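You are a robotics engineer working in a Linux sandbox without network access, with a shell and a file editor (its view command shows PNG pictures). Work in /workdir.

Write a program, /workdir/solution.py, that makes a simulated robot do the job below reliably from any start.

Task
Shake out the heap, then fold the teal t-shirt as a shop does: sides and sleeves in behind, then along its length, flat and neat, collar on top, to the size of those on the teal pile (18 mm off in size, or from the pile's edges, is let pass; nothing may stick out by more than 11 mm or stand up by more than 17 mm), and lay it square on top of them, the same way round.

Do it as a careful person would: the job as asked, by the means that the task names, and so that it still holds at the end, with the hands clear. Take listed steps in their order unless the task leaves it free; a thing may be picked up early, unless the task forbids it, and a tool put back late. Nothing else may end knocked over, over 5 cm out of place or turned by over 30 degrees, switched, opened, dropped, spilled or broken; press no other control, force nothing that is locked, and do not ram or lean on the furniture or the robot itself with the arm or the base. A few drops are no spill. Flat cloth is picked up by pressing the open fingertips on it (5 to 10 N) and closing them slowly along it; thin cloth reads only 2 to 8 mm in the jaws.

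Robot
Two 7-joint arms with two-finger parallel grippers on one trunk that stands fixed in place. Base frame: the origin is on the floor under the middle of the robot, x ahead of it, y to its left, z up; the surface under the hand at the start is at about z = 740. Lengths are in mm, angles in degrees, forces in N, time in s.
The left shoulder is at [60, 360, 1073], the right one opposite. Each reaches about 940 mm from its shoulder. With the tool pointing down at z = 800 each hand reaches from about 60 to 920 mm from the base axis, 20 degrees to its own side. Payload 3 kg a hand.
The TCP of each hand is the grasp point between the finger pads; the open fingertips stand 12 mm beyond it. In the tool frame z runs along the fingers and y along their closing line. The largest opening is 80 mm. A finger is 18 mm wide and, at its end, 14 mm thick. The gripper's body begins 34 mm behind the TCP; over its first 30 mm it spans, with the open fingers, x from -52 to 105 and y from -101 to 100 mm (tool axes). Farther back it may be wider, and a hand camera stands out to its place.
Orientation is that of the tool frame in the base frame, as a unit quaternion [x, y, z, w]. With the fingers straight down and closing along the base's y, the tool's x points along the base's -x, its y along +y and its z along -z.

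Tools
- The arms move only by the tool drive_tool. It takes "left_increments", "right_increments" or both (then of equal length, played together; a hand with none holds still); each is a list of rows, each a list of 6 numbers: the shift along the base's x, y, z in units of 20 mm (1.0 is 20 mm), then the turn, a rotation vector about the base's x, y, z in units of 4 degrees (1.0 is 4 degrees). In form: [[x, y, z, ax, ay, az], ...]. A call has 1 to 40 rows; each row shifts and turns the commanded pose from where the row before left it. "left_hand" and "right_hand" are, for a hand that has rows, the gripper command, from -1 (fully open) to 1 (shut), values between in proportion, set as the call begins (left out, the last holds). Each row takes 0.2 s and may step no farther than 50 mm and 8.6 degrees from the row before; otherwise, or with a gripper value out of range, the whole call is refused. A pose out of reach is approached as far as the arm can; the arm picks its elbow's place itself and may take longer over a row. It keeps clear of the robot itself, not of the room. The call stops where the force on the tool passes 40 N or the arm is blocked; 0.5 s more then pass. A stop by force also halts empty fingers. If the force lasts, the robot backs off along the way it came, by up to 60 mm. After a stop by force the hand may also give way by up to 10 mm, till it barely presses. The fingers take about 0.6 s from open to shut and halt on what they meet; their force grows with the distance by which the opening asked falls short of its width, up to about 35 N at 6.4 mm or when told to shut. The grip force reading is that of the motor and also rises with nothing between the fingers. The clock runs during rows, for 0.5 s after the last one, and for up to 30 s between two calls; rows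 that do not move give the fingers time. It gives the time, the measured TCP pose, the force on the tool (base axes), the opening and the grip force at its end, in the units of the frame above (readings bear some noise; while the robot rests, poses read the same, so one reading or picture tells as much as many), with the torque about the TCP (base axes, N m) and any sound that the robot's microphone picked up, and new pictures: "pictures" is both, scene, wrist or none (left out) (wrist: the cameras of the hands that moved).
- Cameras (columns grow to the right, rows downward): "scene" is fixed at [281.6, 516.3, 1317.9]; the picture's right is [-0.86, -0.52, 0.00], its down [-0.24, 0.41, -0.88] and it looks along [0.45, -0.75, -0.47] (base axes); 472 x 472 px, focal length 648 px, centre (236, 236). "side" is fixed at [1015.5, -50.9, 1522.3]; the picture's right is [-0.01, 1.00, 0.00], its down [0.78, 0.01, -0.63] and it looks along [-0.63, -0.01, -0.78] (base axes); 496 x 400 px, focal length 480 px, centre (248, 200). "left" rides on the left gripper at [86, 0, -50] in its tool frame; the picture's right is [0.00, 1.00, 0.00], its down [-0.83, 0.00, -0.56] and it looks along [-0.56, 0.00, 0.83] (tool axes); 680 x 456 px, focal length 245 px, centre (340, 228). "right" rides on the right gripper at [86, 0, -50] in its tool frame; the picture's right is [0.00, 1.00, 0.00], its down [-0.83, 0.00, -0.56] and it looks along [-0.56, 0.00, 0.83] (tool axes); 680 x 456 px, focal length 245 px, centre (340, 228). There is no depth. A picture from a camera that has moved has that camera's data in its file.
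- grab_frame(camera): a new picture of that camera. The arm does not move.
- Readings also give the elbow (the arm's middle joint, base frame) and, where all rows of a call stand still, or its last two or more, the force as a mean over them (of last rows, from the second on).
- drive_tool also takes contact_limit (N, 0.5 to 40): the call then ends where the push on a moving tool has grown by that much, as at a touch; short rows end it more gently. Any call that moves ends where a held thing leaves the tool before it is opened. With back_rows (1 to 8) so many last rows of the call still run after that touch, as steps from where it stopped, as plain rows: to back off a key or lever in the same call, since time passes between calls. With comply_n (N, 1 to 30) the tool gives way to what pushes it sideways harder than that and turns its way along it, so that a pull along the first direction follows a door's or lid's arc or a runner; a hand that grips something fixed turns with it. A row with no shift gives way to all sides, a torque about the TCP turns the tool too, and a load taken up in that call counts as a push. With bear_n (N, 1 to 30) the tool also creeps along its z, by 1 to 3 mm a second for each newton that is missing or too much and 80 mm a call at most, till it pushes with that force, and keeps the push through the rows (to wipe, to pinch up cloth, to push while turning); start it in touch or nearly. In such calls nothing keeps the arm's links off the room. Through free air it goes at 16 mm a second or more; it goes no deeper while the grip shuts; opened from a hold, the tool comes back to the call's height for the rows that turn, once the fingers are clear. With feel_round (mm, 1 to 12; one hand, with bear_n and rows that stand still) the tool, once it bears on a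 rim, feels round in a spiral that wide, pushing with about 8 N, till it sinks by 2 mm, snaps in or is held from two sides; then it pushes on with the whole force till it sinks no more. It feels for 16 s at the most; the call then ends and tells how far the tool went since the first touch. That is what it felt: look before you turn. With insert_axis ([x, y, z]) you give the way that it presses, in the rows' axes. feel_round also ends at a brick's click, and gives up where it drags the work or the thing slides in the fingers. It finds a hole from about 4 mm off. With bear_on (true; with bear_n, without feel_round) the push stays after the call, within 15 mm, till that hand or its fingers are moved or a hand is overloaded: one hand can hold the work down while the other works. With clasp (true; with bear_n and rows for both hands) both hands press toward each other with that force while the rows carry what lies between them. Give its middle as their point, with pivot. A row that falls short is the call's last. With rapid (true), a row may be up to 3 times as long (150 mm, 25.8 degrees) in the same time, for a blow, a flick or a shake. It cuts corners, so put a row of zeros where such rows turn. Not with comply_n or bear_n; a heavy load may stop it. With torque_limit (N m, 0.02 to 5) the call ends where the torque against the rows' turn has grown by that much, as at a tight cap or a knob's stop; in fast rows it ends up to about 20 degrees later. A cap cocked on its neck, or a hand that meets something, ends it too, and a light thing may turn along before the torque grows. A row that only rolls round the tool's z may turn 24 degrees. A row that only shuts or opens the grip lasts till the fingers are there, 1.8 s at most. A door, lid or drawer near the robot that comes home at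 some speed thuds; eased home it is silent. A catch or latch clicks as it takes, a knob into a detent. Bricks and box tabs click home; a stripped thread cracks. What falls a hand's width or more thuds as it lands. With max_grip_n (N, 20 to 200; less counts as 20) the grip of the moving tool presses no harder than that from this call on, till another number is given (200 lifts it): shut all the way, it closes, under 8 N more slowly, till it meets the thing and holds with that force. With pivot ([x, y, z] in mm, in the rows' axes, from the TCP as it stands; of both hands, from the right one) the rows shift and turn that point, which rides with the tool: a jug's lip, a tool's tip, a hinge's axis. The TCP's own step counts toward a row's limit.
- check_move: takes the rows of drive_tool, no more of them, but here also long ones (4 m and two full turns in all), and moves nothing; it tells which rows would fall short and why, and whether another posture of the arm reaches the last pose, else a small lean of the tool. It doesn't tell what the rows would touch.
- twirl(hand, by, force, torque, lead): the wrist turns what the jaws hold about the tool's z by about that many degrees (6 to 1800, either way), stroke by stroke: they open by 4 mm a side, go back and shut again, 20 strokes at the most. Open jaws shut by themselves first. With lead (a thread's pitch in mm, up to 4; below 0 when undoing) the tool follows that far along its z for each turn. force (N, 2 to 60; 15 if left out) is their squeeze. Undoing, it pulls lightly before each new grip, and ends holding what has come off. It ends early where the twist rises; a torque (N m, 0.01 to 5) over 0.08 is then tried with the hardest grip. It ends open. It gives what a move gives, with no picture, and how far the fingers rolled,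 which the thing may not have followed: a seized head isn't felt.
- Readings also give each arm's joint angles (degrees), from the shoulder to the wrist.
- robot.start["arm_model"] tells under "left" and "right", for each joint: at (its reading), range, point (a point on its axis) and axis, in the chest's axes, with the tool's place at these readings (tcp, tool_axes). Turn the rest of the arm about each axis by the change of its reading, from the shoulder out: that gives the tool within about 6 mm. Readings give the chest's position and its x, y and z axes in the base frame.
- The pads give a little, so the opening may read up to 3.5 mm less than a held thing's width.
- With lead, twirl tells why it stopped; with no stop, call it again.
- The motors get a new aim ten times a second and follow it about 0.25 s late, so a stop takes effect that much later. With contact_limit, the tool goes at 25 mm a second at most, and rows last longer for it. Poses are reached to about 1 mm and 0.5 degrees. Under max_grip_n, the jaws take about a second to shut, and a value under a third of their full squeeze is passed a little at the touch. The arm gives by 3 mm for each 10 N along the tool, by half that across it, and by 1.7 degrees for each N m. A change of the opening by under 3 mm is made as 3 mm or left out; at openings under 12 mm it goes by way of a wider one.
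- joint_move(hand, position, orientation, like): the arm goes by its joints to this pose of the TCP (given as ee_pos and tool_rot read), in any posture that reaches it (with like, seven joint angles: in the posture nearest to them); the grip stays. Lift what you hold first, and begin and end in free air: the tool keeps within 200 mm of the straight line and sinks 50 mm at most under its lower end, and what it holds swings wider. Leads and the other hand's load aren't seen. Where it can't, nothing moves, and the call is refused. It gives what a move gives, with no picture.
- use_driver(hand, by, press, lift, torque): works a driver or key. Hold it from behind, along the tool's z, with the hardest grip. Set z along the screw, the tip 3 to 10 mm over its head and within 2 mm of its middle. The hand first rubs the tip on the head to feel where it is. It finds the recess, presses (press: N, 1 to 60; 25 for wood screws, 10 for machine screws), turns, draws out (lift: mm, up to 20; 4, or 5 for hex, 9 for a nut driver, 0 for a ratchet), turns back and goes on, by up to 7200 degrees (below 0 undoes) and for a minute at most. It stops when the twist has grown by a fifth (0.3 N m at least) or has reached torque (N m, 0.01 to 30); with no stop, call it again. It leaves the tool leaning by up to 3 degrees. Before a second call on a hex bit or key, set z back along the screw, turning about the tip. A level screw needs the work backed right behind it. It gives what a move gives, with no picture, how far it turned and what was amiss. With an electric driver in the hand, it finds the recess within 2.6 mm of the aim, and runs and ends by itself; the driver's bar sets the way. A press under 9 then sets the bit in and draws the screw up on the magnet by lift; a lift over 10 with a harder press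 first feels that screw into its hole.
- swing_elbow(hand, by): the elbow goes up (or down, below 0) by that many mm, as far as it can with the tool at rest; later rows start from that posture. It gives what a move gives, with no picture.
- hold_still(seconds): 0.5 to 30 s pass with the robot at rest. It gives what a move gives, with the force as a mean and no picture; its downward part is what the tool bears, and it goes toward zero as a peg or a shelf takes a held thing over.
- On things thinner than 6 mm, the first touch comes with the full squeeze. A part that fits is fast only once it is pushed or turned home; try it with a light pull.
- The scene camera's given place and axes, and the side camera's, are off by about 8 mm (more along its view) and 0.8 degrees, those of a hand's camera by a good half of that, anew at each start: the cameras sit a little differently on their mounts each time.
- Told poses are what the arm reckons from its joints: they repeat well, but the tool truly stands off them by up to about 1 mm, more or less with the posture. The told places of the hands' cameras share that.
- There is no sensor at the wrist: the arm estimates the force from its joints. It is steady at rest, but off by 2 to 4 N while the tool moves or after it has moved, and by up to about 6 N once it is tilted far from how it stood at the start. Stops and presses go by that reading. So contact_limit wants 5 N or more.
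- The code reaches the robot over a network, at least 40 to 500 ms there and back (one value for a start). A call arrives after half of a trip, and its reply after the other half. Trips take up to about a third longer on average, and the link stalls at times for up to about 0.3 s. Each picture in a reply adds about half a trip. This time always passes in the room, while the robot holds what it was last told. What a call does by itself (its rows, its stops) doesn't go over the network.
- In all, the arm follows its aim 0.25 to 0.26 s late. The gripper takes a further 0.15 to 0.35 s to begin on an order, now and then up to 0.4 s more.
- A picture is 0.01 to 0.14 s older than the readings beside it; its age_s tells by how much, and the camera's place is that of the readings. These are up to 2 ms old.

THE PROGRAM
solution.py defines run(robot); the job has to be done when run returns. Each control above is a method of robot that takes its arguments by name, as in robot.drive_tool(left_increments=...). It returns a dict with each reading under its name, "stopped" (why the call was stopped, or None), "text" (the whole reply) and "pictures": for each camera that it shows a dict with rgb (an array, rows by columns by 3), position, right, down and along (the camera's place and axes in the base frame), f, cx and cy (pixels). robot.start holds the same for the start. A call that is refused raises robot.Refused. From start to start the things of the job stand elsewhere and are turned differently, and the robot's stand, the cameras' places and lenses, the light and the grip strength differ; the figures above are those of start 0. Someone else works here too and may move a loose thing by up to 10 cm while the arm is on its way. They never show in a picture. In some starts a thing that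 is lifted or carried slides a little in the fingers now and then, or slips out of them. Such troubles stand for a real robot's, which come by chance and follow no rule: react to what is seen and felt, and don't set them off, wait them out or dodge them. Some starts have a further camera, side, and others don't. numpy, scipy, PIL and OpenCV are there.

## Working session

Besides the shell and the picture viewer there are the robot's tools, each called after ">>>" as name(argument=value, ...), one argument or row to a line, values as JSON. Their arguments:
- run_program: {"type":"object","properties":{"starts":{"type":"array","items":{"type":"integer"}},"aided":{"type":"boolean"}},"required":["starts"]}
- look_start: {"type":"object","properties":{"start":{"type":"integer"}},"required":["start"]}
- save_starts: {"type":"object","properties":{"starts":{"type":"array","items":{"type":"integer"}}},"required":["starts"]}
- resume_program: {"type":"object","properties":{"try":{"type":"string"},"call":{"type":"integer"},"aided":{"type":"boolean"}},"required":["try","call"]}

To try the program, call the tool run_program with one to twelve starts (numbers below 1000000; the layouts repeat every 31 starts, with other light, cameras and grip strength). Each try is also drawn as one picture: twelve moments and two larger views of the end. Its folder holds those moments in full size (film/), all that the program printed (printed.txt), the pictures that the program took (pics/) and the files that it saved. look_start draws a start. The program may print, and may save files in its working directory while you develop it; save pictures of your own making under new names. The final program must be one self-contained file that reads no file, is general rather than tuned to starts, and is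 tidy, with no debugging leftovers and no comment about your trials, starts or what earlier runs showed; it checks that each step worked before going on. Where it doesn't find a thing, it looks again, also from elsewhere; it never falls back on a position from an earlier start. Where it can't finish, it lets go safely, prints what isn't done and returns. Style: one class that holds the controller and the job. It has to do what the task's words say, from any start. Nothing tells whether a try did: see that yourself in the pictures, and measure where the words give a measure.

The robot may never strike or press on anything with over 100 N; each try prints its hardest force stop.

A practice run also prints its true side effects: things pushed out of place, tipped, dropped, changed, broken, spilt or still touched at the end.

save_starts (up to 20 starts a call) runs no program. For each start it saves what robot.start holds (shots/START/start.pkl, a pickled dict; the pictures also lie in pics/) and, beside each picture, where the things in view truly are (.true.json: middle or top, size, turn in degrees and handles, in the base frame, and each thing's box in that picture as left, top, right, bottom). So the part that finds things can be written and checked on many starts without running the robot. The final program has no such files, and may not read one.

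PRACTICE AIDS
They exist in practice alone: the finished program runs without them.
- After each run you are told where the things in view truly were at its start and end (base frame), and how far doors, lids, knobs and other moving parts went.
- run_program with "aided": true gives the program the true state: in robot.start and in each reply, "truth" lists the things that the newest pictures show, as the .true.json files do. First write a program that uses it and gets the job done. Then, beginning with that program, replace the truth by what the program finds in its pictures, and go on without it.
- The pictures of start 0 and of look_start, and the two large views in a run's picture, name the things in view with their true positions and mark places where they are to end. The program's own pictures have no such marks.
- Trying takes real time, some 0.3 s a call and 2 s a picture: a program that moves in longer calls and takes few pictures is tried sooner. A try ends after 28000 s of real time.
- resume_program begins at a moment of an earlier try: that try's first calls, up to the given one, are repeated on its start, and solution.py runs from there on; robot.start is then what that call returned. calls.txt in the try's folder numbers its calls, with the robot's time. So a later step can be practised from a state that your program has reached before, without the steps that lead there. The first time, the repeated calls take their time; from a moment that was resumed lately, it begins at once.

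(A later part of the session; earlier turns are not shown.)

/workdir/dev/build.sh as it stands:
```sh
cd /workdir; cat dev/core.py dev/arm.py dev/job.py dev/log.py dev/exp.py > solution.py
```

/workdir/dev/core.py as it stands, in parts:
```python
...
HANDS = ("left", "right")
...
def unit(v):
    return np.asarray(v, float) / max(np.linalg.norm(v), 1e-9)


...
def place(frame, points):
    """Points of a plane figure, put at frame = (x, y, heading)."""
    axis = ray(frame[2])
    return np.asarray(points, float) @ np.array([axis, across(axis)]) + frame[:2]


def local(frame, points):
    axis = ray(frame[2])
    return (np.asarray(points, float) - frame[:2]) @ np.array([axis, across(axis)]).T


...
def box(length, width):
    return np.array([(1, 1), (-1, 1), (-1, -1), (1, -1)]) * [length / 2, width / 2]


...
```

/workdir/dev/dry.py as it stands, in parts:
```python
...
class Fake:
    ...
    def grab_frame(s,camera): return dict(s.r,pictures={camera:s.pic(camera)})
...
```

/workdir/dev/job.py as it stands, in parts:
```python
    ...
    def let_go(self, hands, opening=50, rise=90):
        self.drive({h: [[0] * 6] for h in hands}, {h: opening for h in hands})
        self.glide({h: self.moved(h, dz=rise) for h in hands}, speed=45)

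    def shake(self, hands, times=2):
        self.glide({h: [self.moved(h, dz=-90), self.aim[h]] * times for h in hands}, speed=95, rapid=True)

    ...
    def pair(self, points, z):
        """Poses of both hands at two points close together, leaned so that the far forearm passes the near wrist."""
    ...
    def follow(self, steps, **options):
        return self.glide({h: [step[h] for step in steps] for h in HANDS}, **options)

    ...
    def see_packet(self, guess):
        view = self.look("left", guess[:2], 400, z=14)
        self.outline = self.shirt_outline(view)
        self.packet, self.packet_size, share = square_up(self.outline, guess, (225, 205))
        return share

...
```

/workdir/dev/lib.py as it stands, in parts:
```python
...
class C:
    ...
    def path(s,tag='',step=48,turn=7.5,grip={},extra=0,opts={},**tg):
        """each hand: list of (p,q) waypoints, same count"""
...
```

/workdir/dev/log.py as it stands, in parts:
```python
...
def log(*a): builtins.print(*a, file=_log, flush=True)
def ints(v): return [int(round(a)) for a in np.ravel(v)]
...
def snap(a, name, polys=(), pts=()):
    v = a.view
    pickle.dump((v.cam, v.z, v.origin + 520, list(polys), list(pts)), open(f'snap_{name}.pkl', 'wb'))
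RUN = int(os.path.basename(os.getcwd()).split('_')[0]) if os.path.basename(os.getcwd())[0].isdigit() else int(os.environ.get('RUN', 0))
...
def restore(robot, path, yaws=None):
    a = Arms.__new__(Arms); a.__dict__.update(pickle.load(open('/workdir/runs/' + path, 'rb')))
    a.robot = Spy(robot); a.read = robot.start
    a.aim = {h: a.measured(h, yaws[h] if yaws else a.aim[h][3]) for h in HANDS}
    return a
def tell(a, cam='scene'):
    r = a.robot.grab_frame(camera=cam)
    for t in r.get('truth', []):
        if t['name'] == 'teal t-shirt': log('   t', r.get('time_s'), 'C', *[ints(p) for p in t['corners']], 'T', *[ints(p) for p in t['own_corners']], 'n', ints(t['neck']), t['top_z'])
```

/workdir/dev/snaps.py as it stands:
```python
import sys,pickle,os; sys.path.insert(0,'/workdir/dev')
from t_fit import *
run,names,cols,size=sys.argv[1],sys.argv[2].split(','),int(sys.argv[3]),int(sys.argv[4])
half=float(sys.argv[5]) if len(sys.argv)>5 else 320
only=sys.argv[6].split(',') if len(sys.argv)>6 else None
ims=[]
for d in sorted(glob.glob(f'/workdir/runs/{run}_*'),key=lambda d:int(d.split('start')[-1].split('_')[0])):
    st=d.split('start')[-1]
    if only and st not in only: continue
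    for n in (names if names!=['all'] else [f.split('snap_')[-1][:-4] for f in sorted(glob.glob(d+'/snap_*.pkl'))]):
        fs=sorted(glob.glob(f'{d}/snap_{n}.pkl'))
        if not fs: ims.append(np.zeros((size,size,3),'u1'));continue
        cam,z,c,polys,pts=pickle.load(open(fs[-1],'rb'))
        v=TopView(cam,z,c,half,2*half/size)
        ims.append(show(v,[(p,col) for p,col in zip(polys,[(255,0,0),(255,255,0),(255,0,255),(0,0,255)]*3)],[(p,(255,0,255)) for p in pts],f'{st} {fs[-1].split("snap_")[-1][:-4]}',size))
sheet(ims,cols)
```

```bash
cd /workdir; ls runs | tail -3; cat runs/016*/log.txt | cut -c1-250
```

```text
014_start96
015_start63
016_start63
RUN 16 {'left': array([357.5       , 264.5       , 788.8       ,  -0.92410544,
        11.07972344,  -8.59480303]), 'right': array([ 5.38700000e+02,  2.59800000e+02,  7.72200000e+02,  1.78854123e+02,
       -2.28014021e-01,  1.16871508e-01])}
#1 follow r5 t=149.7 (1.8/9) l:[358, 264, 890] F[0, 1, -2] w4.5 r:[539, 260, 890] F[-1, 2, -1] w6.2
#2 tell/_run_code grab_frame 
   t None C [354, 397, 755] [340, 116, 742] [550, 116, 757] [558, 383, 752] T [381, 116, 742] [506, 119, 742] [422, 305, 750] [463, 282, 741] n [449, 398, 742] 899.0
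#3 follow r4 t=152.2 (2.5/13) l:[358, -50, 792] F[2, -2, -1] w4.5 r:[539, -56, 792] F[0, 2, -2] w6.2
#4 let_go/_run_code r1 t=153.9 (1.7/8) l:[358, -50, 792] F[0, 0, 0] w49.9 r:[539, -55, 793] F[0, 2, -1] w50.6
#5 let_go r2 t=155.2 (1.3/5) l:[358, -50, 873] F[1, 0, -2] w49.9 r:[539, -55, 872] F[-1, 2, 0] w50.6
#6 look/see_packet r9 t=157.8 (2.6/4) l:[374, 61, 1052] F[0, 1, -1] w79.8 r:[470, -400, 1020] F[1, 2, 0] w80.0
      C [322, 105, 752] [338, -91, 759] [551, -101, 755] [570, 103, 753] [196, 213]
      T [362, 112, 747] [539, 100, 749] [441, 51, 749] [447, 46, 745] n [447, 129, 742] 0.31 782.0 
packet 0.6142225502738987 [450.71275908  35.96723865  88.54609159] [196.92816823 233.26206394]
```

```bash
cd /workdir && sed -n '/def middle_line/,$p' dev/job_012.py; ls runs/015_start63/pics runs/016_start63/pics | tail -32 | tr '\n' ' '; python3 - <<'EOF'
import glob,cv2,numpy as np,sys
sys.path.insert(0,'/workdir/dev')
fs=sorted(glob.glob('/workdir/runs/015_start63/pics/*.png'))[-2:]+sorted(glob.glob('/workdir/runs/016_start63/pics/*left.png'))[-2:]
ims=[cv2.imread(f) for f in fs]
cv2.imwrite('/tmp/m.png',np.vstack([np.hstack(ims[:2]),np.hstack(ims[2:])]))
EOF
```

```text
runs/015_start63/pics: 082_left.json 082_left.png 084_left.json 084_left.png 085_left.json 085_left.png 086_left.json 086_left.png 087_left.json 087_left.png 088_left.json 088_left.png 091_left.json 091_left.png 092_right.json 092_right.png  runs/016_start63/pics: 082_left.json 082_left.png 087_left.json 087_left.png 087_right.json 087_right.png 
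```

View /tmp/m.png

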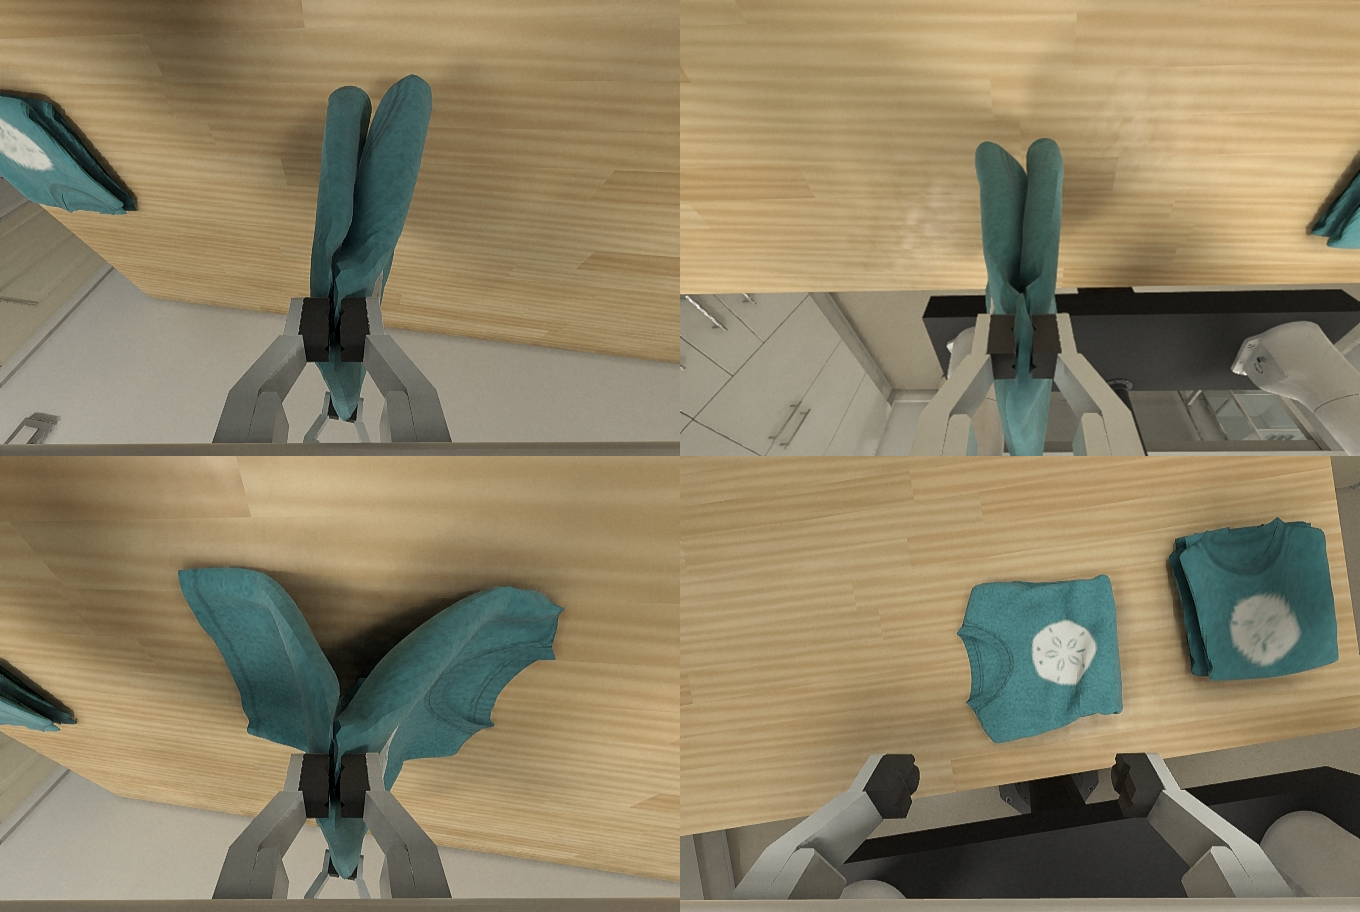

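```bash
cd /workdir && sed -n '/def fold_far/,$p' dev/job_012.py | tail -42; grep -A14 'fit' runs/012_start31/log.txt | tail -30 | cut -c1-200; python3 dev/snaps.py 012 6 6 300 250
```

```text
            ok = self.reaches({h: [p + 90 * up, p + 4 * up] for h, p in poses.items()})
            log("third", lean, twist, roll, ok, poses)
            if ok:
                break
        self.pinch(poses, self.OPEN + 8, thick=8)
        turn = wrapped(goal[2] + 180 - frame[2])
        start = {h: self.aim[h].copy() for h in HANDS}
        middle = np.mean([p[:2] for p in start.values()], axis=0)
        back = -self.outward("right", middle)
        square = {"left": wrapped(frame[2] + 90), "right": wrapped(frame[2] + 90) + 180}

        def swung(h, part, z, shift, upright):
            p = place(np.r_[middle + shift * back, turn * part], start[h][:2] - middle)
            return np.r_[p, start[h][2] + z, square[h] + turn * part, start[h][4:] * (1 - upright)]

        self.glide({h: [swung(h, *step) for step in ((0, 25, 0, 0), (0.08, 150, 15, 0), (0.22, 265, 40, 0.2), (0.5, 270, 60, 1), (0.75, 270, 70, 1), (1, 270, 80, 1))] for h in HANDS}, speed=(25, 45, 45, 45, 45, 45))
        ends = {h: np.r_[place(goal, (0, -sides[h])), square[h] + turn] for h in HANDS}
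        self.lay(ends, -ray(goal[2]), 258, base + 6, 4)
        self.let_go(HANDS, 40, 80)

    def touching(self, point, yaw, lean):
        """The pose in which the fingertips touch the table at a point."""
        angle = np.radians(np.linalg.norm(lean))
        return np.r_[point - 12 * np.sin(angle) * unit(lean), self.table_z + 12 * np.cos(angle) + 6 * np.sin(angle), yaw, lean]

    def see_packet(self, guess):
        view = self.look("left", guess[:2], 400, z=12)
        self.outline = self.shirt_outline(view)
        self.packet, self.packet_size, share = square_up(self.outline, guess, (230, 205))
        return share

    def transfer(self):
        way = -ray(self.packet[2])
        point = place(self.packet, (-self.packet_size[0] / 2 + self.INSET, 0))
        pose = self.grip_pose("right", point, self.packet[2], 0)
        self.glide({"left": self.park("left")}, rapid=True, speed=100)
        self.pinch({"right": pose}, self.OPEN + 8, thick=14)
        turn = (self.pile[2] - self.packet[2] + 180) % 360 - 180
        self.glide({"right": [self.moved("right", dz=25), np.r_[point - 180 * way, self.table_z + 290, pose[3], 0, 0]]}, speed=(25, 45))
        end = place(self.pile, (-self.packet_size[0] / 2 + self.INSET - 5, 0))
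        self.lay({"right": np.r_[end, pose[3] + turn]}, -ray(self.pile[2]), 255, self.pile_z + 8)
        self.let_go(["right"], 40, 80)
#41 let_go/fold_near r2 t=89.0 (1.0/6) l:[528, 327, 831] F[-2, 0, 1] w33.6 r:[483, -90, 829] F[0, 2, 0] w33.6
#42 look/see_shirt r5 t=91.2 (2.2/2) l:[520, 125, 1122] F[-2, 0, 2] w80.0 r:[468, -402, 1017] F[0, 0, 0] w79.6
      C [474, -107, 757] [732, -136, 744] [871, 228, 749] [521, 346, 758] [259, 389]
      T [526, -113, 742] [732, -136, 744] [871, 228, 749] [637, 248, 747] n [621, 352, 742] 0.76 767.0 
fit 0.9743589743589743 [622.97424019 365.18919997 264.14013741]
#43 pinch/fold_far r8 t=93.9 (2.7/2) l:[717, 313, 780] F[-1, 0, 2] w44.1 r:[673, -112, 777] F[0, 0, 1] w43.7
#44 pinch/fold_far r2 t=94.9 (1.0/4) l:[718, 313, 755] F[-2, 0, 2] w44.1 r:[676, -112, 756] F[1, 0, 2] w43.7
#45 pinch/fold_far r1 t=100.6 (5.7/38) l:[719, 313, 755] F[-3, 0, 7] w5.7 r:[676, -111, 755] F[0, 0, 7] w6.7
#46 lay/fold_far r9 t=103.0 (2.4/20) l:[539, 341, 927] F[-1, -2, 0] w3.8 r:[494, -103, 927] F[1, 1, 1] w3.6
#47 lay/fold_far r9 t=105.5 (2.5/20) l:[703, 315, 762] F[-2, 0, 0] w3.8 r:[660, -110, 761] F[1, 1, 1] w3.6
#48 let_go/fold_far r1 t=106.9 (1.4/10) l:[703, 314, 762] F[-2, 0, 0] w33.8 r:[660, -110, 761] F[2, 1, 0] w33.6
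#49 let_go/fold_far r2 t=108.0 (1.1/6) l:[703, 314, 832] F[-1, 0, 0] w33.8 r:[660, -110, 831] F[2, 2, -1] w33.6
#50 look/see_shirt r5 t=110.0 (2.0/3) l:[520, 125, 1102] F[-2, 0, 3] w80.0 r:[469, -400, 1019] F[1, 0, 0] w79.8
      C [467, -107, 742] [670, -128, 742] [711, 338, 757] [520, 353, 749] [204, 467]
      T [531, -111, 742] [618, -117, 742] [572, 256, 746] [646, 246, 746] n [623, 354, 742] 0.55 763.0 
fit 0.9335347432024169 [622.14372411 361.70908531 264.18379634]
#51 fold_length r8 t=112.5 (2.5/2) l:[506, 133, 889] F[-2, -1, 1] w80.0
#52 reaches/fold_length check_move every row is in reach
third 12 0 0 True {'left': array([504.81382885, 132.69254421, 752.98524135,  -5.87758654,
        11.93691543,  -1.22884095]), 'right': array([692.57316412, 113.36373508, 752.        , 174.12241346,
         0.        ,   0.        ])}
#53 pinch/fold_length r10 t=115.6 (3.1/2) l:[503, 133, 786] F[-2, 0, 0] w52.1 r:[692, 112, 784] F[2, 2, 1] w51.9
#54 pinch/fold_length r2 t=116.7 (1.1/4) l:[505, 132, 761] F[-2, -1, 2] w52.1 r:[692, 114, 761] F[1, 0, 0] w51.9
#55 pinch/fold_length r1 t=122.3 (5.6/40) l:[507, 132, 756] F[-4, -1, 6] w4.6 r:[693, 114, 755] F[2, 2, 6] w6.3
#56 fold_length r17 t=125.6 (3.3/26) l:[490, 151, 1023] F[-1, 1, 0] w4.0 r:[617, 14, 1020] F[2, 2, 0] w3.1
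     ! left hand out of reach, approached as far as the arm can: row 11 (row 11: the arm would meet the other arm; short by 3.0 mm and 4.0 degrees)
#57 lay/fold_length r9 t=129.0 (3.4/25) l:[744, 121, 1004] F[-2, 2, 0] w4.0 r:[745, -69, 1003] F[0, 2, -1] w3.1
#58 lay/fold_length r11 t=131.8 (2.8/25) l:[508, 118, 769] F[-1, 0, 2] w4.2 r:[509, -68, 768] F[1, 1, 1] w3.1
#59 let_go/fold_length r1 t=133.1 (1.3/8) l:[508, 118, 769] F[-1, 0, 1] w40.1 r:[508, -67, 768] F[1, 1, 0] w40.1
#60 let_go/fold_length r2 t=134.1 (1.0/6) l:[508, 119, 848] F[0, 1, 1] w40.1 r:[509, -67, 847] F[1, 0, 0] w40.1
```

View /tmp/m.png

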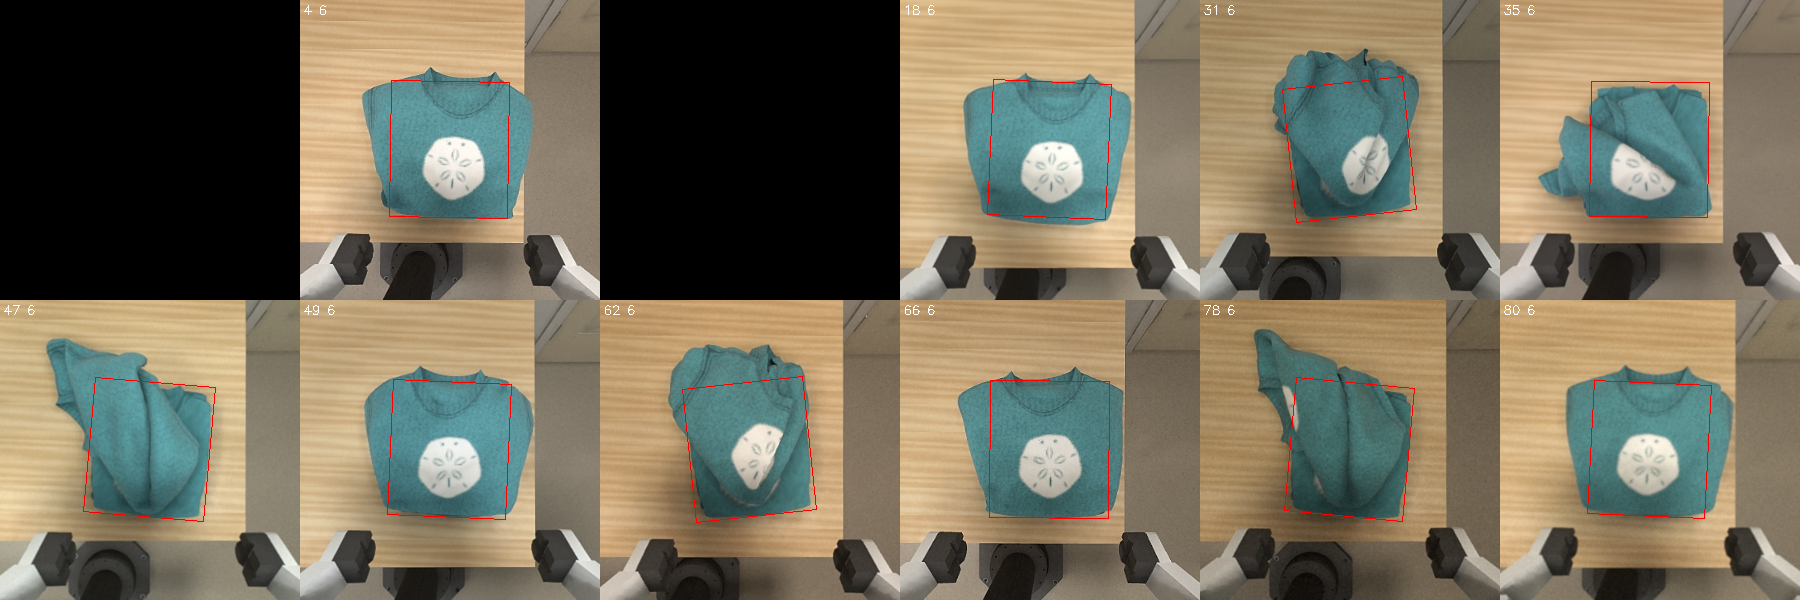

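```bash
cd /workdir && python3 - <<'EOF'
s=open('dev/log.py').read()
s=s[:s.index('def tell(')]+'''def tell(a, note='', cam='left'):
    r = a.robot.r.grab_frame(camera=cam); a.robot.n += 1
    for t in r.get('truth', []):
        if t['name'] == 'teal t-shirt':
            c = np.array(t['corners']); o = np.array(t['own_corners'])
            d = unit(a.aim['left'][:2] - a.aim['right'][:2]); mid = (a.aim['left'][:2] + a.aim['right'][:2]) / 2
            log('   @', note, 'across', ints(np.sort((c[:, :2] - mid) @ d)), 'hem', ints((o[:2, :2] - mid) @ d), 'cuffs', ints((o[2:, :2] - mid) @ d), ints(o[:, 2]), 'w', a.read['left_width'], a.read['right_width'])
def widths(a, frame):
    p = local(frame, a.outline); lo = p[:, 0].min(); out = []
    for u in range(15, 235, 25):
        v = p[abs(p[:, 0] - lo - u) < 3, 1]
        out.append(f'{v.min():.0f}/{v.max():.0f}' if len(v) else '-')
    log('   widths', *out, 'length', int(p[:, 0].max() - lo), 'max', int(np.ptp(p[:, 1])))
'''
open('dev/log.py','w').write(s)
EOF
cat > dev/exp.py <<'EOF'
def run(robot):
    a = restore(robot, '014_start94/state_4.pkl', {'left': 0, 'right': 180})
    pts = {h: a.aim[h][:2].copy() for h in HANDS}
    mid = (pts['left'] + pts['right']) / 2
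    def step(d, z, pull=0, turn=0, roll=0):
        poses = a.pair({h: place(np.r_[mid - [0, d], turn], p - mid + unit(p - mid) * pull / 2) for h, p in pts.items()}, 740 + z)
        m = (poses['left'][:2] + poses['right'][:2]) / 2
        return {h: p + np.r_[0, 0, 0, 0, roll * unit(m - p[:2])] for h, p in poses.items()}
    def finish(pull=0, roll=0):
        a.follow([step(0, 250, pull, 0, roll), step(140, 112, pull, 0, roll), step(225, 48, pull, 0, roll), step(235, 40)], speed=(42, 42, 30, 14))
        a.let_go(HANDS, 50, 80)
        q = a.see_packet(np.r_[448, 140, 90.]); widths(a, np.r_[448, 140, 90.]); snap(a, '5', [place(a.packet, box(*a.packet_size))])
    k = RUN - 17
    if k == 0:
        a.follow([step(0, 60), step(0, 290)], speed=32, rest=1); tell(a, 'slow lift')
        a.follow([step(0, 290, -30)], speed=15, rest=1); tell(a, 'slack 30')
        a.follow([step(0, 290, 0)], speed=15, rest=1); tell(a, 'back')
        a.follow([step(0, 290, 0, 0, 20)], speed=15, rest=1); tell(a, 'roll in 20')
        a.follow([step(0, 290, 0)], speed=15, rest=1); tell(a, 'back')
        a.follow([step(100, 290, 0, -45), step(200, 290, 0, -90)], speed=45, rest=1); tell(a, 'turned')
        a.follow([step(100, 290, 0, -45), step(0, 290)], speed=45, rest=1); tell(a, 'turned back')
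        a.follow([step(0, 380)]); a.shake(HANDS, 1); tell(a, 'shaken')
        a.follow([step(0, 290, 14)], speed=30, rest=1); tell(a, 'tension 14')
        finish()
    if k == 1:
        a.follow([step(0, 60), step(0, 290)], speed=(32, 149), rapid=True, rest=1); tell(a, 'fast lift')
        finish()
EOF
sh dev/build.sh
```

```text
(no output)
```

>>> resume_program(
  try="013_start63",
  call=58,
  aided=true,
)

```text
start 63: the program ran to its end; ended at 182 s after 23 calls; force stops 0; side effects: none; picture: runs/017_start63/film.png
truly, at the start (base frame, mm): teal t-shirt middle [431.0, -31.0, 770.0], its own corners (two of the hem, then the upper outer ends) [[354.0, -8.0, 742.0], [419.0, -59.0, 745.0], [416.0, -116.0, 741.0], [379.0, 60.0, 741.0]], the middle of its top edge [529.0, -60.0, 749.0], 18% lying open; folded teal t-shirt middle [476.0, -321.0, 771.0], turned -90.0 degrees; folded teal t-shirt middle [485.0, -317.0, 750.0], turned -92.0 degrees
truly, at the end (base frame, mm): teal t-shirt middle [448.0, 118.0, 753.0], its own corners (two of the hem, then the upper outer ends) [[356.0, 216.0, 750.0], [536.0, 220.0, 756.0], [455.0, 182.0, 750.0], [430.0, 178.0, 751.0]], the middle of its top edge [445.0, 236.0, 742.0], 31% lying open; folded teal t-shirt middle [476.0, -321.0, 771.0], turned -90.0 degrees; folded teal t-shirt middle [485.0, -317.0, 750.0], turned -92.0 degrees
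```

>>> resume_program(
  try="013_start63",
  call=58,
  aided=true,
)

```text
start 63: the program ran to its end; ended at 159 s after 6 calls; force stops 0; side effects: none; picture: runs/018_start63/film.png
truly, at the start (base frame, mm): teal t-shirt middle [431.0, -31.0, 770.0], its own corners (two of the hem, then the upper outer ends) [[354.0, -8.0, 742.0], [419.0, -59.0, 745.0], [416.0, -116.0, 741.0], [379.0, 60.0, 741.0]], the middle of its top edge [529.0, -60.0, 749.0], 18% lying open; folded teal t-shirt middle [476.0, -321.0, 771.0], turned -90.0 degrees; folded teal t-shirt middle [485.0, -317.0, 750.0], turned -92.0 degrees
truly, at the end (base frame, mm): teal t-shirt middle [446.0, 116.0, 752.0], its own corners (two of the hem, then the upper outer ends) [[361.0, 224.0, 744.0], [527.0, 224.0, 748.0], [439.0, 173.0, 749.0], [437.0, 170.0, 745.0]], the middle of its top edge [441.0, 239.0, 742.0], 31% lying open; folded teal t-shirt middle [476.0, -321.0, 771.0], turned -90.0 degrees; folded teal t-shirt middle [485.0, -317.0, 750.0], turned -92.0 degrees
```

```bash
cd /workdir; for r in 017 018; do echo == $r; grep -E '@|widths|   C|   T|!' runs/$r*/log.txt | cut -c1-200; done
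```

```text
== 017
   @ slow lift across [-114, -106, 105, 117] hem [81, -76] cuffs [8, 11] [793, 795, 864, 856] w 4.5 6.2
   @ slack 30 across [-109, -97, 95, 105] hem [68, -72] cuffs [11, -1] [794, 796, 860, 854] w 4.5 6.2
   @ back across [-113, -106, 107, 114] hem [83, -77] cuffs [8, 9] [793, 795, 863, 853] w 4.5 6.2
     ! left hand out of reach, approached as far as the arm can: row 3 (row 3: joint 2, 4 at its end (1 is at the shoulder); short by 1.0 mm and 5.0 degrees)
   @ roll in 20 across [-103, -99, 90, 104] hem [66, -70] cuffs [13, -1] [795, 800, 872, 861] w 4.5 6.1
   @ back across [-117, -107, 107, 113] hem [86, -79] cuffs [4, 13] [791, 794, 862, 850] w 4.5 6.1
   @ turned across [-116, -110, 115, 131] hem [111, -81] cuffs [2, 35] [791, 794, 860, 841] w 4.2 6.1
   @ turned back across [-126, -113, 107, 124] hem [90, -85] cuffs [-3, 19] [790, 793, 858, 845] w 4.0 6.1
   @ shaken across [-128, -118, 107, 123] hem [89, -92] cuffs [-10, 19] [880, 883, 945, 935] w 4.0 6.1
   @ tension 14 across [-125, -116, 108, 130] hem [96, -90] cuffs [-10, 24] [790, 793, 858, 845] w 4.0 6.1
      C [315, 213, 759] [347, 12, 747] [547, 5, 759] [572, 215, 767] [203, 200]
      T [356, 216, 750] [536, 220, 756] [455, 182, 750] [430, 178, 751] n [445, 236, 742] 0.31 779.0 
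   widths -107/97 -114/100 -116/103 -118/110 -120/116 -126/122 -130/128 -134/133 -131/118 length 244 max 267
== 018
   @ fast lift across [-114, -108, 96, 118] hem [81, -78] cuffs [9, 8] [792, 795, 864, 853] w 4.5 6.2
      C [312, 213, 758] [348, 9, 753] [548, -1, 759] [563, 224, 760] [207, 200]
      T [361, 224, 744] [527, 224, 748] [439, 173, 749] [437, 170, 745] n [441, 239, 742] 0.31 777.0 
   widths -109/97 -112/100 -110/102 -113/108 -116/115 -118/121 -120/126 -125/132 -122/127 length 249 max 256
```

```bash
cd /workdir; ls; ls dev; wc -l dev/*.py; cat dev/build.sh
```

```text
dev
pics
runs
shots
solution.py
start0
__pycache__
arm.py
build.sh
core.py
dry.py
exp.py
exp_014.py
exp_full.py
job.py
job_008.py
job_010.py
job_012.py
job_013.py
kin.py
lib.py
log.py
mont.py
snaps.py
t_cal.py
t_fit.py
t_pile.py
top.py
tops.py
   104 dev/arm.py
   278 dev/core.py
    59 dev/dry.py
    27 dev/exp.py
    23 dev/exp_014.py
    27 dev/exp_full.py
   343 dev/job.py
   214 dev/job_008.py
   273 dev/job_010.py
   299 dev/job_012.py
   311 dev/job_013.py
    34 dev/kin.py
    95 dev/lib.py
    53 dev/log.py
    13 dev/mont.py
    16 dev/snaps.py
    17 dev/t_cal.py
    28 dev/t_fit.py
    18 dev/t_pile.py
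    19 dev/top.py
     9 dev/tops.py
  2260 total
cd /workdir; cat dev/core.py dev/arm.py dev/job.py dev/log.py dev/exp.py > solution.py
```

```bash
cd /workdir; cat dev/core.py
```

```text
import cv2
import numpy as np
from scipy.optimize import least_squares
from scipy.spatial import cKDTree
from scipy.spatial.transform import Rotation

HANDS = ("left", "right")
DOWN = Rotation.from_quat([0, 1, 0, 0])
HALF = np.array([(13, 0), (9, 28), (0, 51), (13, 64), (47, 147), (119, 266), (214, 210), (202, 169),
                 (478, 170)], float)


def unit(v):
    return np.asarray(v, float) / max(np.linalg.norm(v), 1e-9)


def heading(v):
    return np.degrees(np.arctan2(v[1], v[0]))


def wrapped(degrees):
    return (degrees + 180) % 360 - 180


def ray(degrees):
    return np.array([np.cos(np.radians(degrees)), np.sin(np.radians(degrees))])


def across(v):
    return np.array([-v[1], v[0]])


def rotation(pose):
    lean = Rotation.from_rotvec([pose[5], -pose[4], 0], degrees=True)
    return lean * Rotation.from_euler("z", pose[3], degrees=True) * DOWN


def place(frame, points):
    """Points of a plane figure, put at frame = (x, y, heading)."""
    axis = ray(frame[2])
    return np.asarray(points, float) @ np.array([axis, across(axis)]) + frame[:2]


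def local(frame, points):
    axis = ray(frame[2])
    return (np.asarray(points, float) - frame[:2]) @ np.array([axis, across(axis)]).T


def trace(polygon, step=4.0):
    """Evenly spaced points round a polygon, with their outward normals."""
    ring = np.vstack([polygon, polygon[:1]])
    run = np.r_[0, np.cumsum(np.linalg.norm(np.diff(ring, axis=0), axis=1))]
    at = np.linspace(0, run[-1], max(int(run[-1] / step), 8), endpoint=False)
    points = np.c_[np.interp(at, run, ring[:, 0]), np.interp(at, run, ring[:, 1])]
    along = np.roll(points, -1, 0) - np.roll(points, 1, 0)
    along /= np.linalg.norm(along, axis=1, keepdims=True) + 1e-9
    turn = np.sign(cv2.contourArea(points.astype("f4"), oriented=True))
    return points, turn * np.c_[along[:, 1], -along[:, 0]]


def project(cam, points):
    d = np.asarray(points, float) - cam["position"]
    depth = np.maximum(d @ cam["along"], 1e-3)
    return np.stack([cam["cx"] + cam["f"] * (d @ cam["right"]) / depth,
                     cam["cy"] + cam["f"] * (d @ cam["down"]) / depth], -1) - 0.5


class TopView:
    """A picture redrawn as seen from straight above on a level plane."""

    def __init__(self, cam, z, centre, half=520, step=1.5):
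        self.cam, self.z, self.step = cam, z, step
        self.origin = np.asarray(centre, float) - half
        n = int(2 * half / step)
        x, y = np.meshgrid(self.origin[0] + step * np.arange(n), self.origin[1] + step * np.arange(n))
        uv = np.clip(project(cam, np.stack([x, y, np.full_like(x, z)], -1)), -9, 9999).astype("f4")
        self.rgb = cv2.remap(cam["rgb"].astype("f4"), uv[..., 0], uv[..., 1], cv2.INTER_LINEAR)
        self.seen = (uv.min(-1) > 1) & (uv < np.array(cam["rgb"].shape[1::-1]) - 2).all(-1)
        r, g, b = cv2.split(cv2.GaussianBlur(self.rgb, (0, 0), 1.0))
        cold = (g + b) / 2
        self.teal = ((cold - r > 0.08 * (cold + r) + 2) & (g > 1.1 * r) & self.seen).astype("u1")
        self.teal = cv2.morphologyEx(self.teal, cv2.MORPH_OPEN, np.ones((3, 3), "u1"))

    def pixels(self, points):
        return np.round((np.asarray(points) - self.origin) / self.step).astype("i4")

    def fill(self, polygon):
        return cv2.fillPoly(np.zeros_like(self.teal), [self.pixels(polygon)], 1)

    def outlines(self, mask, least=4000):
        found = cv2.findContours(mask, cv2.RETR_EXTERNAL, cv2.CHAIN_APPROX_NONE)[0]
        found = sorted((c for c in found if cv2.contourArea(c) * self.step ** 2 > least), key=cv2.contourArea)
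        return [c[:, 0] * self.step + self.origin for c in found[::-1]]

    def prints(self, least=300):
        """(area, middle) of the light patches that teal cloth surrounds, the largest first."""
        found, tree = cv2.findContours(self.teal, cv2.RETR_CCOMP, cv2.CHAIN_APPROX_NONE)
        patches = []
        for c, link in zip(found, tree[0] if found else []):
            m = cv2.moments(c)
            if link[3] >= 0 and m["m00"] * self.step ** 2 > least:
                inside = cv2.fillPoly(np.zeros_like(self.teal), [c], 1) > 0
                blue = np.median(self.rgb[inside][:, 2])
                red = np.median(self.rgb[inside][:, 0])
                if blue > 0.74 * red and red > 1.3 * np.median(self.rgb[self.teal > 0][:, 0]):
                    patches.append((m["m00"] * self.step ** 2,
                                    np.array([m["m10"], m["m01"]]) / m["m00"] * self.step + self.origin))
        return sorted(patches, key=lambda p: -p[0])


def settle(model, outline, frame, reaches=(25, 15, 10, 7, 7), weights=None):
    """Slides a model outline onto a seen one; gives the frame and each model point's miss."""
    points, normals = model
    seen, seen_normals = trace(outline, 3.0)
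    seen_normals = sum(np.roll(seen_normals, k, 0) for k in (-1, 0, 1)) / 3
    tree = cKDTree(np.c_[seen, 14 * seen_normals])
    frame = np.array(frame, float)
    for reach in list(reaches) + [None]:
        p, n = place(frame, points), place(np.r_[0, 0, frame[2]], normals)
        miss, nearest = tree.query(np.c_[p, 14 * n])
        if reach is None:
            return frame, miss
        w = 1 / (1 + (miss / reach) ** 4) * (1 if weights is None else weights)
        arm = p - frame[:2]
        jacobian = np.c_[n, np.radians(arm[:, 0] * n[:, 1] - arm[:, 1] * n[:, 0])]
        gap = ((seen[nearest] - p) * n).sum(1)
        frame += np.linalg.solve(jacobian.T @ (jacobian * w[:, None]) + 0.05 * np.eye(3), jacobian.T @ (w * gap))


def match(polygon, outline, headings=range(0, 360, 8), keep=5, cell=6.0):
    """The frame at which most of a polygon's edge lies on a seen outline, with each point's miss."""
    model = trace(polygon)
    middle = model[0].mean(0)
    size = 192
    seen, seen_normals = trace(outline)
    origin = seen.mean(0) - cell * size / 2

    def field(points, normals):
        grid = np.zeros((size, size), complex)
        at = np.round(points / cell).astype(int) % size
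        np.add.at(grid, (at[:, 0], at[:, 1]), normals[:, 0] + 1j * normals[:, 1])
        return np.fft.fft2(grid)

    k = np.fft.fftfreq(size)
    target = field(seen - origin, seen_normals) * np.exp(-2 * (np.pi * 1.5) ** 2 * (k[:, None] ** 2 + k ** 2))
    trials = []
    for angle in headings:
        turn = np.r_[0, 0, angle]
        score = np.fft.ifft2(target * field(place(turn, model[0] - middle), place(turn, model[1])).conj()).real
        best = np.unravel_index(score.argmax(), score.shape)
        trials.append((score.max(), np.r_[origin + cell * np.array(best) - place(turn, middle), angle]))
    fits = [settle(model, outline, f) for _, f in sorted(trials, key=lambda t: -t[0])[:keep]]
    return max(fits, key=lambda fit: np.sum(1 / (1 + (fit[1] / 10) ** 4)))


def pattern(near=None, far=None):
    """The shirt's outline, with a side folded in at that distance from the middle."""
    halves = [HALF if c is None else np.vstack([HALF[:4], (np.interp(c, HALF[3:5, 1], HALF[3:5, 0]), c), (HALF[-1, 0], c)])
              for c in (far, near)]
    return np.vstack([halves[0], halves[1][:0:-1] * [1, -1]])


SHIRT = pattern()


def corrected(cam, mount):
    """A hand camera's data with its mount's offset (mm) and twist (degrees), in its own axes, put right."""
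    axes = np.array([cam["right"], cam["down"], cam["along"]])
    right, down, along = Rotation.from_rotvec(mount[3:6], degrees=True).as_matrix().T @ axes
    return dict(cam, position=cam["position"] + mount[:3] @ axes, right=right, down=down, along=along)


def sight_lines(cam, pixels):
    p = np.asarray(pixels, float) + 0.5
    rays = (cam["along"] + np.outer((p[:, 0] - cam["cx"]) / cam["f"], cam["right"])
            + np.outer((p[:, 1] - cam["cy"]) / cam["f"], cam["down"]))
    return rays / np.linalg.norm(rays, axis=1, keepdims=True)


def calibrate(shots, z, centre):
    """The mounts of the hand cameras at which the sight lines to the same features meet."""
    sift = cv2.SIFT_create(900, contrastThreshold=0.008, enable_precise_upscale=True)
    marks = []
    for _, cam in shots:
        view = TopView(cam, z + 20, centre, 450, 1.6)
        grey = np.clip(view.rgb.mean(2), 0, 255).astype("u1")
        keys, codes = sift.detectAndCompute(grey, cv2.erode(view.seen.astype("u1"), np.ones((15, 15), "u1")))
        at = np.array([k.pt for k in keys]).reshape(-1, 2) * view.step + view.origin
        marks.append((at, project(cam, np.c_[at, np.full(len(at), view.z)]), codes))
    pairs = []
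    for i in range(len(shots)):
        for j in range(i):
            if min(len(marks[i][0]), len(marks[j][0])) < 2:
                continue
            good = np.array([(m.queryIdx, m.trainIdx) for m, n in cv2.BFMatcher().knnMatch(marks[i][2], marks[j][2], 2)
                             if m.distance < 0.8 * n.distance], int).reshape(-1, 2)
            good = good[np.linalg.norm(marks[i][0][good[:, 0]] - marks[j][0][good[:, 1]], axis=1) < 45]
            if len(good):
                pairs.append((i, j, marks[i][1][good[:, 0]], marks[j][1][good[:, 1]]))

    def misses(x):
        cams = [corrected(cam, x.reshape(2, -1)[HANDS.index(hand)]) for hand, cam in shots]
        gaps = [x / np.tile([5, 5, 5, 0.5, 0.5, 0.5], 2)]
        for i, j, a, b in pairs:
            normal = np.cross(sight_lines(cams[i], a), sight_lines(cams[j], b))
            gaps.append(normal @ (cams[i]["position"] - cams[j]["position"]) / (np.linalg.norm(normal, axis=1) + 0.03))
        return np.concatenate(gaps)

    x = np.zeros(12)
    for scale in (5.0, 1.0):
        x = least_squares(misses, x, loss="cauchy", f_scale=scale, max_nfev=15).x
    return dict(zip(HANDS, x.reshape(2, -1)))


def box(length, width):
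    return np.array([(1, 1), (-1, 1), (-1, -1), (1, -1)]) * [length / 2, width / 2]


def square_up(outline, frame, size):
    """Sets each side of a rectangle on the outline; gives its frame, its size and the share of it that was seen."""
    points, normals = trace(outline, 2.0)
    frame, size = np.array(frame, float), np.array(size, float)
    for reach in (30, 18, 10, 8):
        p, n = local(frame, points), local(np.r_[0, 0, frame[2]], normals)
        sides, turns, share = np.array([size / 2, -size / 2]).T, [], []
        for axis in (0, 1):
            for k, sign in enumerate((1, -1)):
                near = ((abs(p[:, axis] - sides[axis, k]) < reach) & (sign * n[:, axis] > 0.6)
                        & (abs(p[:, 1 - axis]) < 0.45 * size[1 - axis]))
                share.append(min(near.sum() * 2.0 / (0.9 * size[1 - axis]), 1))
                if near.sum() > 15:
                    slope, sides[axis, k] = np.polyfit(p[near, 1 - axis], p[near, axis], 1)
                    turns.append((slope if axis else -slope, p[near, 1 - axis].var() * near.sum()))
        turn = np.average([t for t, _ in turns], weights=[w for _, w in turns]) if turns else 0.0
        frame = np.r_[place(frame, sides.mean(1)), frame[2] + np.degrees(turn)]
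        size = sides[:, 0] - sides[:, 1]
    return frame, size, float(np.mean(share))


def find_pile(view, size):
    """The folded shirt that shows its print: (frame with its axis toward the collar, size, score, print)."""
    best = None
    for _, middle in view.prints(4000):
        for outline in view.outlines(view.teal):
            if cv2.pointPolygonTest(outline.astype("f4"), tuple(middle), False) < 0:
                continue
            model = trace(box(*size))
            fits = [settle(model, outline, np.r_[middle + 0.175 * size[0] * ray(a), a]) for a in range(0, 360, 15)]
            frame = max(fits, key=lambda fit: np.sum(1 / (1 + (fit[1] / 10) ** 4)))[0]
            found = min((square_up(outline, frame + [0, 0, a], size) for a in (0, 90, 180, 270)),
                        key=lambda f: np.linalg.norm(local(f[0], middle) + [0.175 * size[0], 0]) - 30 * f[2])
            if best is None or found[2] > best[2]:
                best = (*found, middle)
    return best if best and best[2] > 0.6 else None


def find_table(views, point):
    """The table's edge between the robot and a point on the table, as a frame whose axis points inward."""
    votes = seen = 0
    for view in views:
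        r, _, b = cv2.split(cv2.blur(view.rgb, (3, 3)) + 1)
        warmth = np.log(r / b) + 0.15 * np.log(r)
        cloth = cv2.dilate(view.teal, np.ones((7, 7), "u1")) > 0
        round_point = cv2.circle(np.zeros_like(view.teal), tuple(view.pixels(point)), int(190 / view.step), 1, -1) > 0
        wood = np.percentile(warmth[round_point & view.seen & ~cloth], 65)
        votes = votes + (((warmth > wood - 0.2) | cloth) & view.seen)
        seen = seen + view.seen
    top = cv2.morphologyEx((votes > 0.5 * seen).astype("u1"), cv2.MORPH_OPEN, np.ones((9, 9), "u1"))
    points, _ = trace(views[0].outlines(top)[0])
    best = None
    for angle in np.arange(-80, 80, 0.5):
        depth = points @ ray(angle)
        facing = (depth < np.asarray(point) @ ray(angle)) & (np.linalg.norm(points - point, axis=1) < 600)
        counts, bins = np.histogram(depth[facing], np.arange(-200, 1000, 3.0))
        counts = np.convolve(counts, [1, 2, 1], "same")
        if best is None or counts.max() > best[0]:
            best = (counts.max(), np.r_[(bins[counts.argmax()] + 1.5) * ray(angle), angle])
    return best[1]
```

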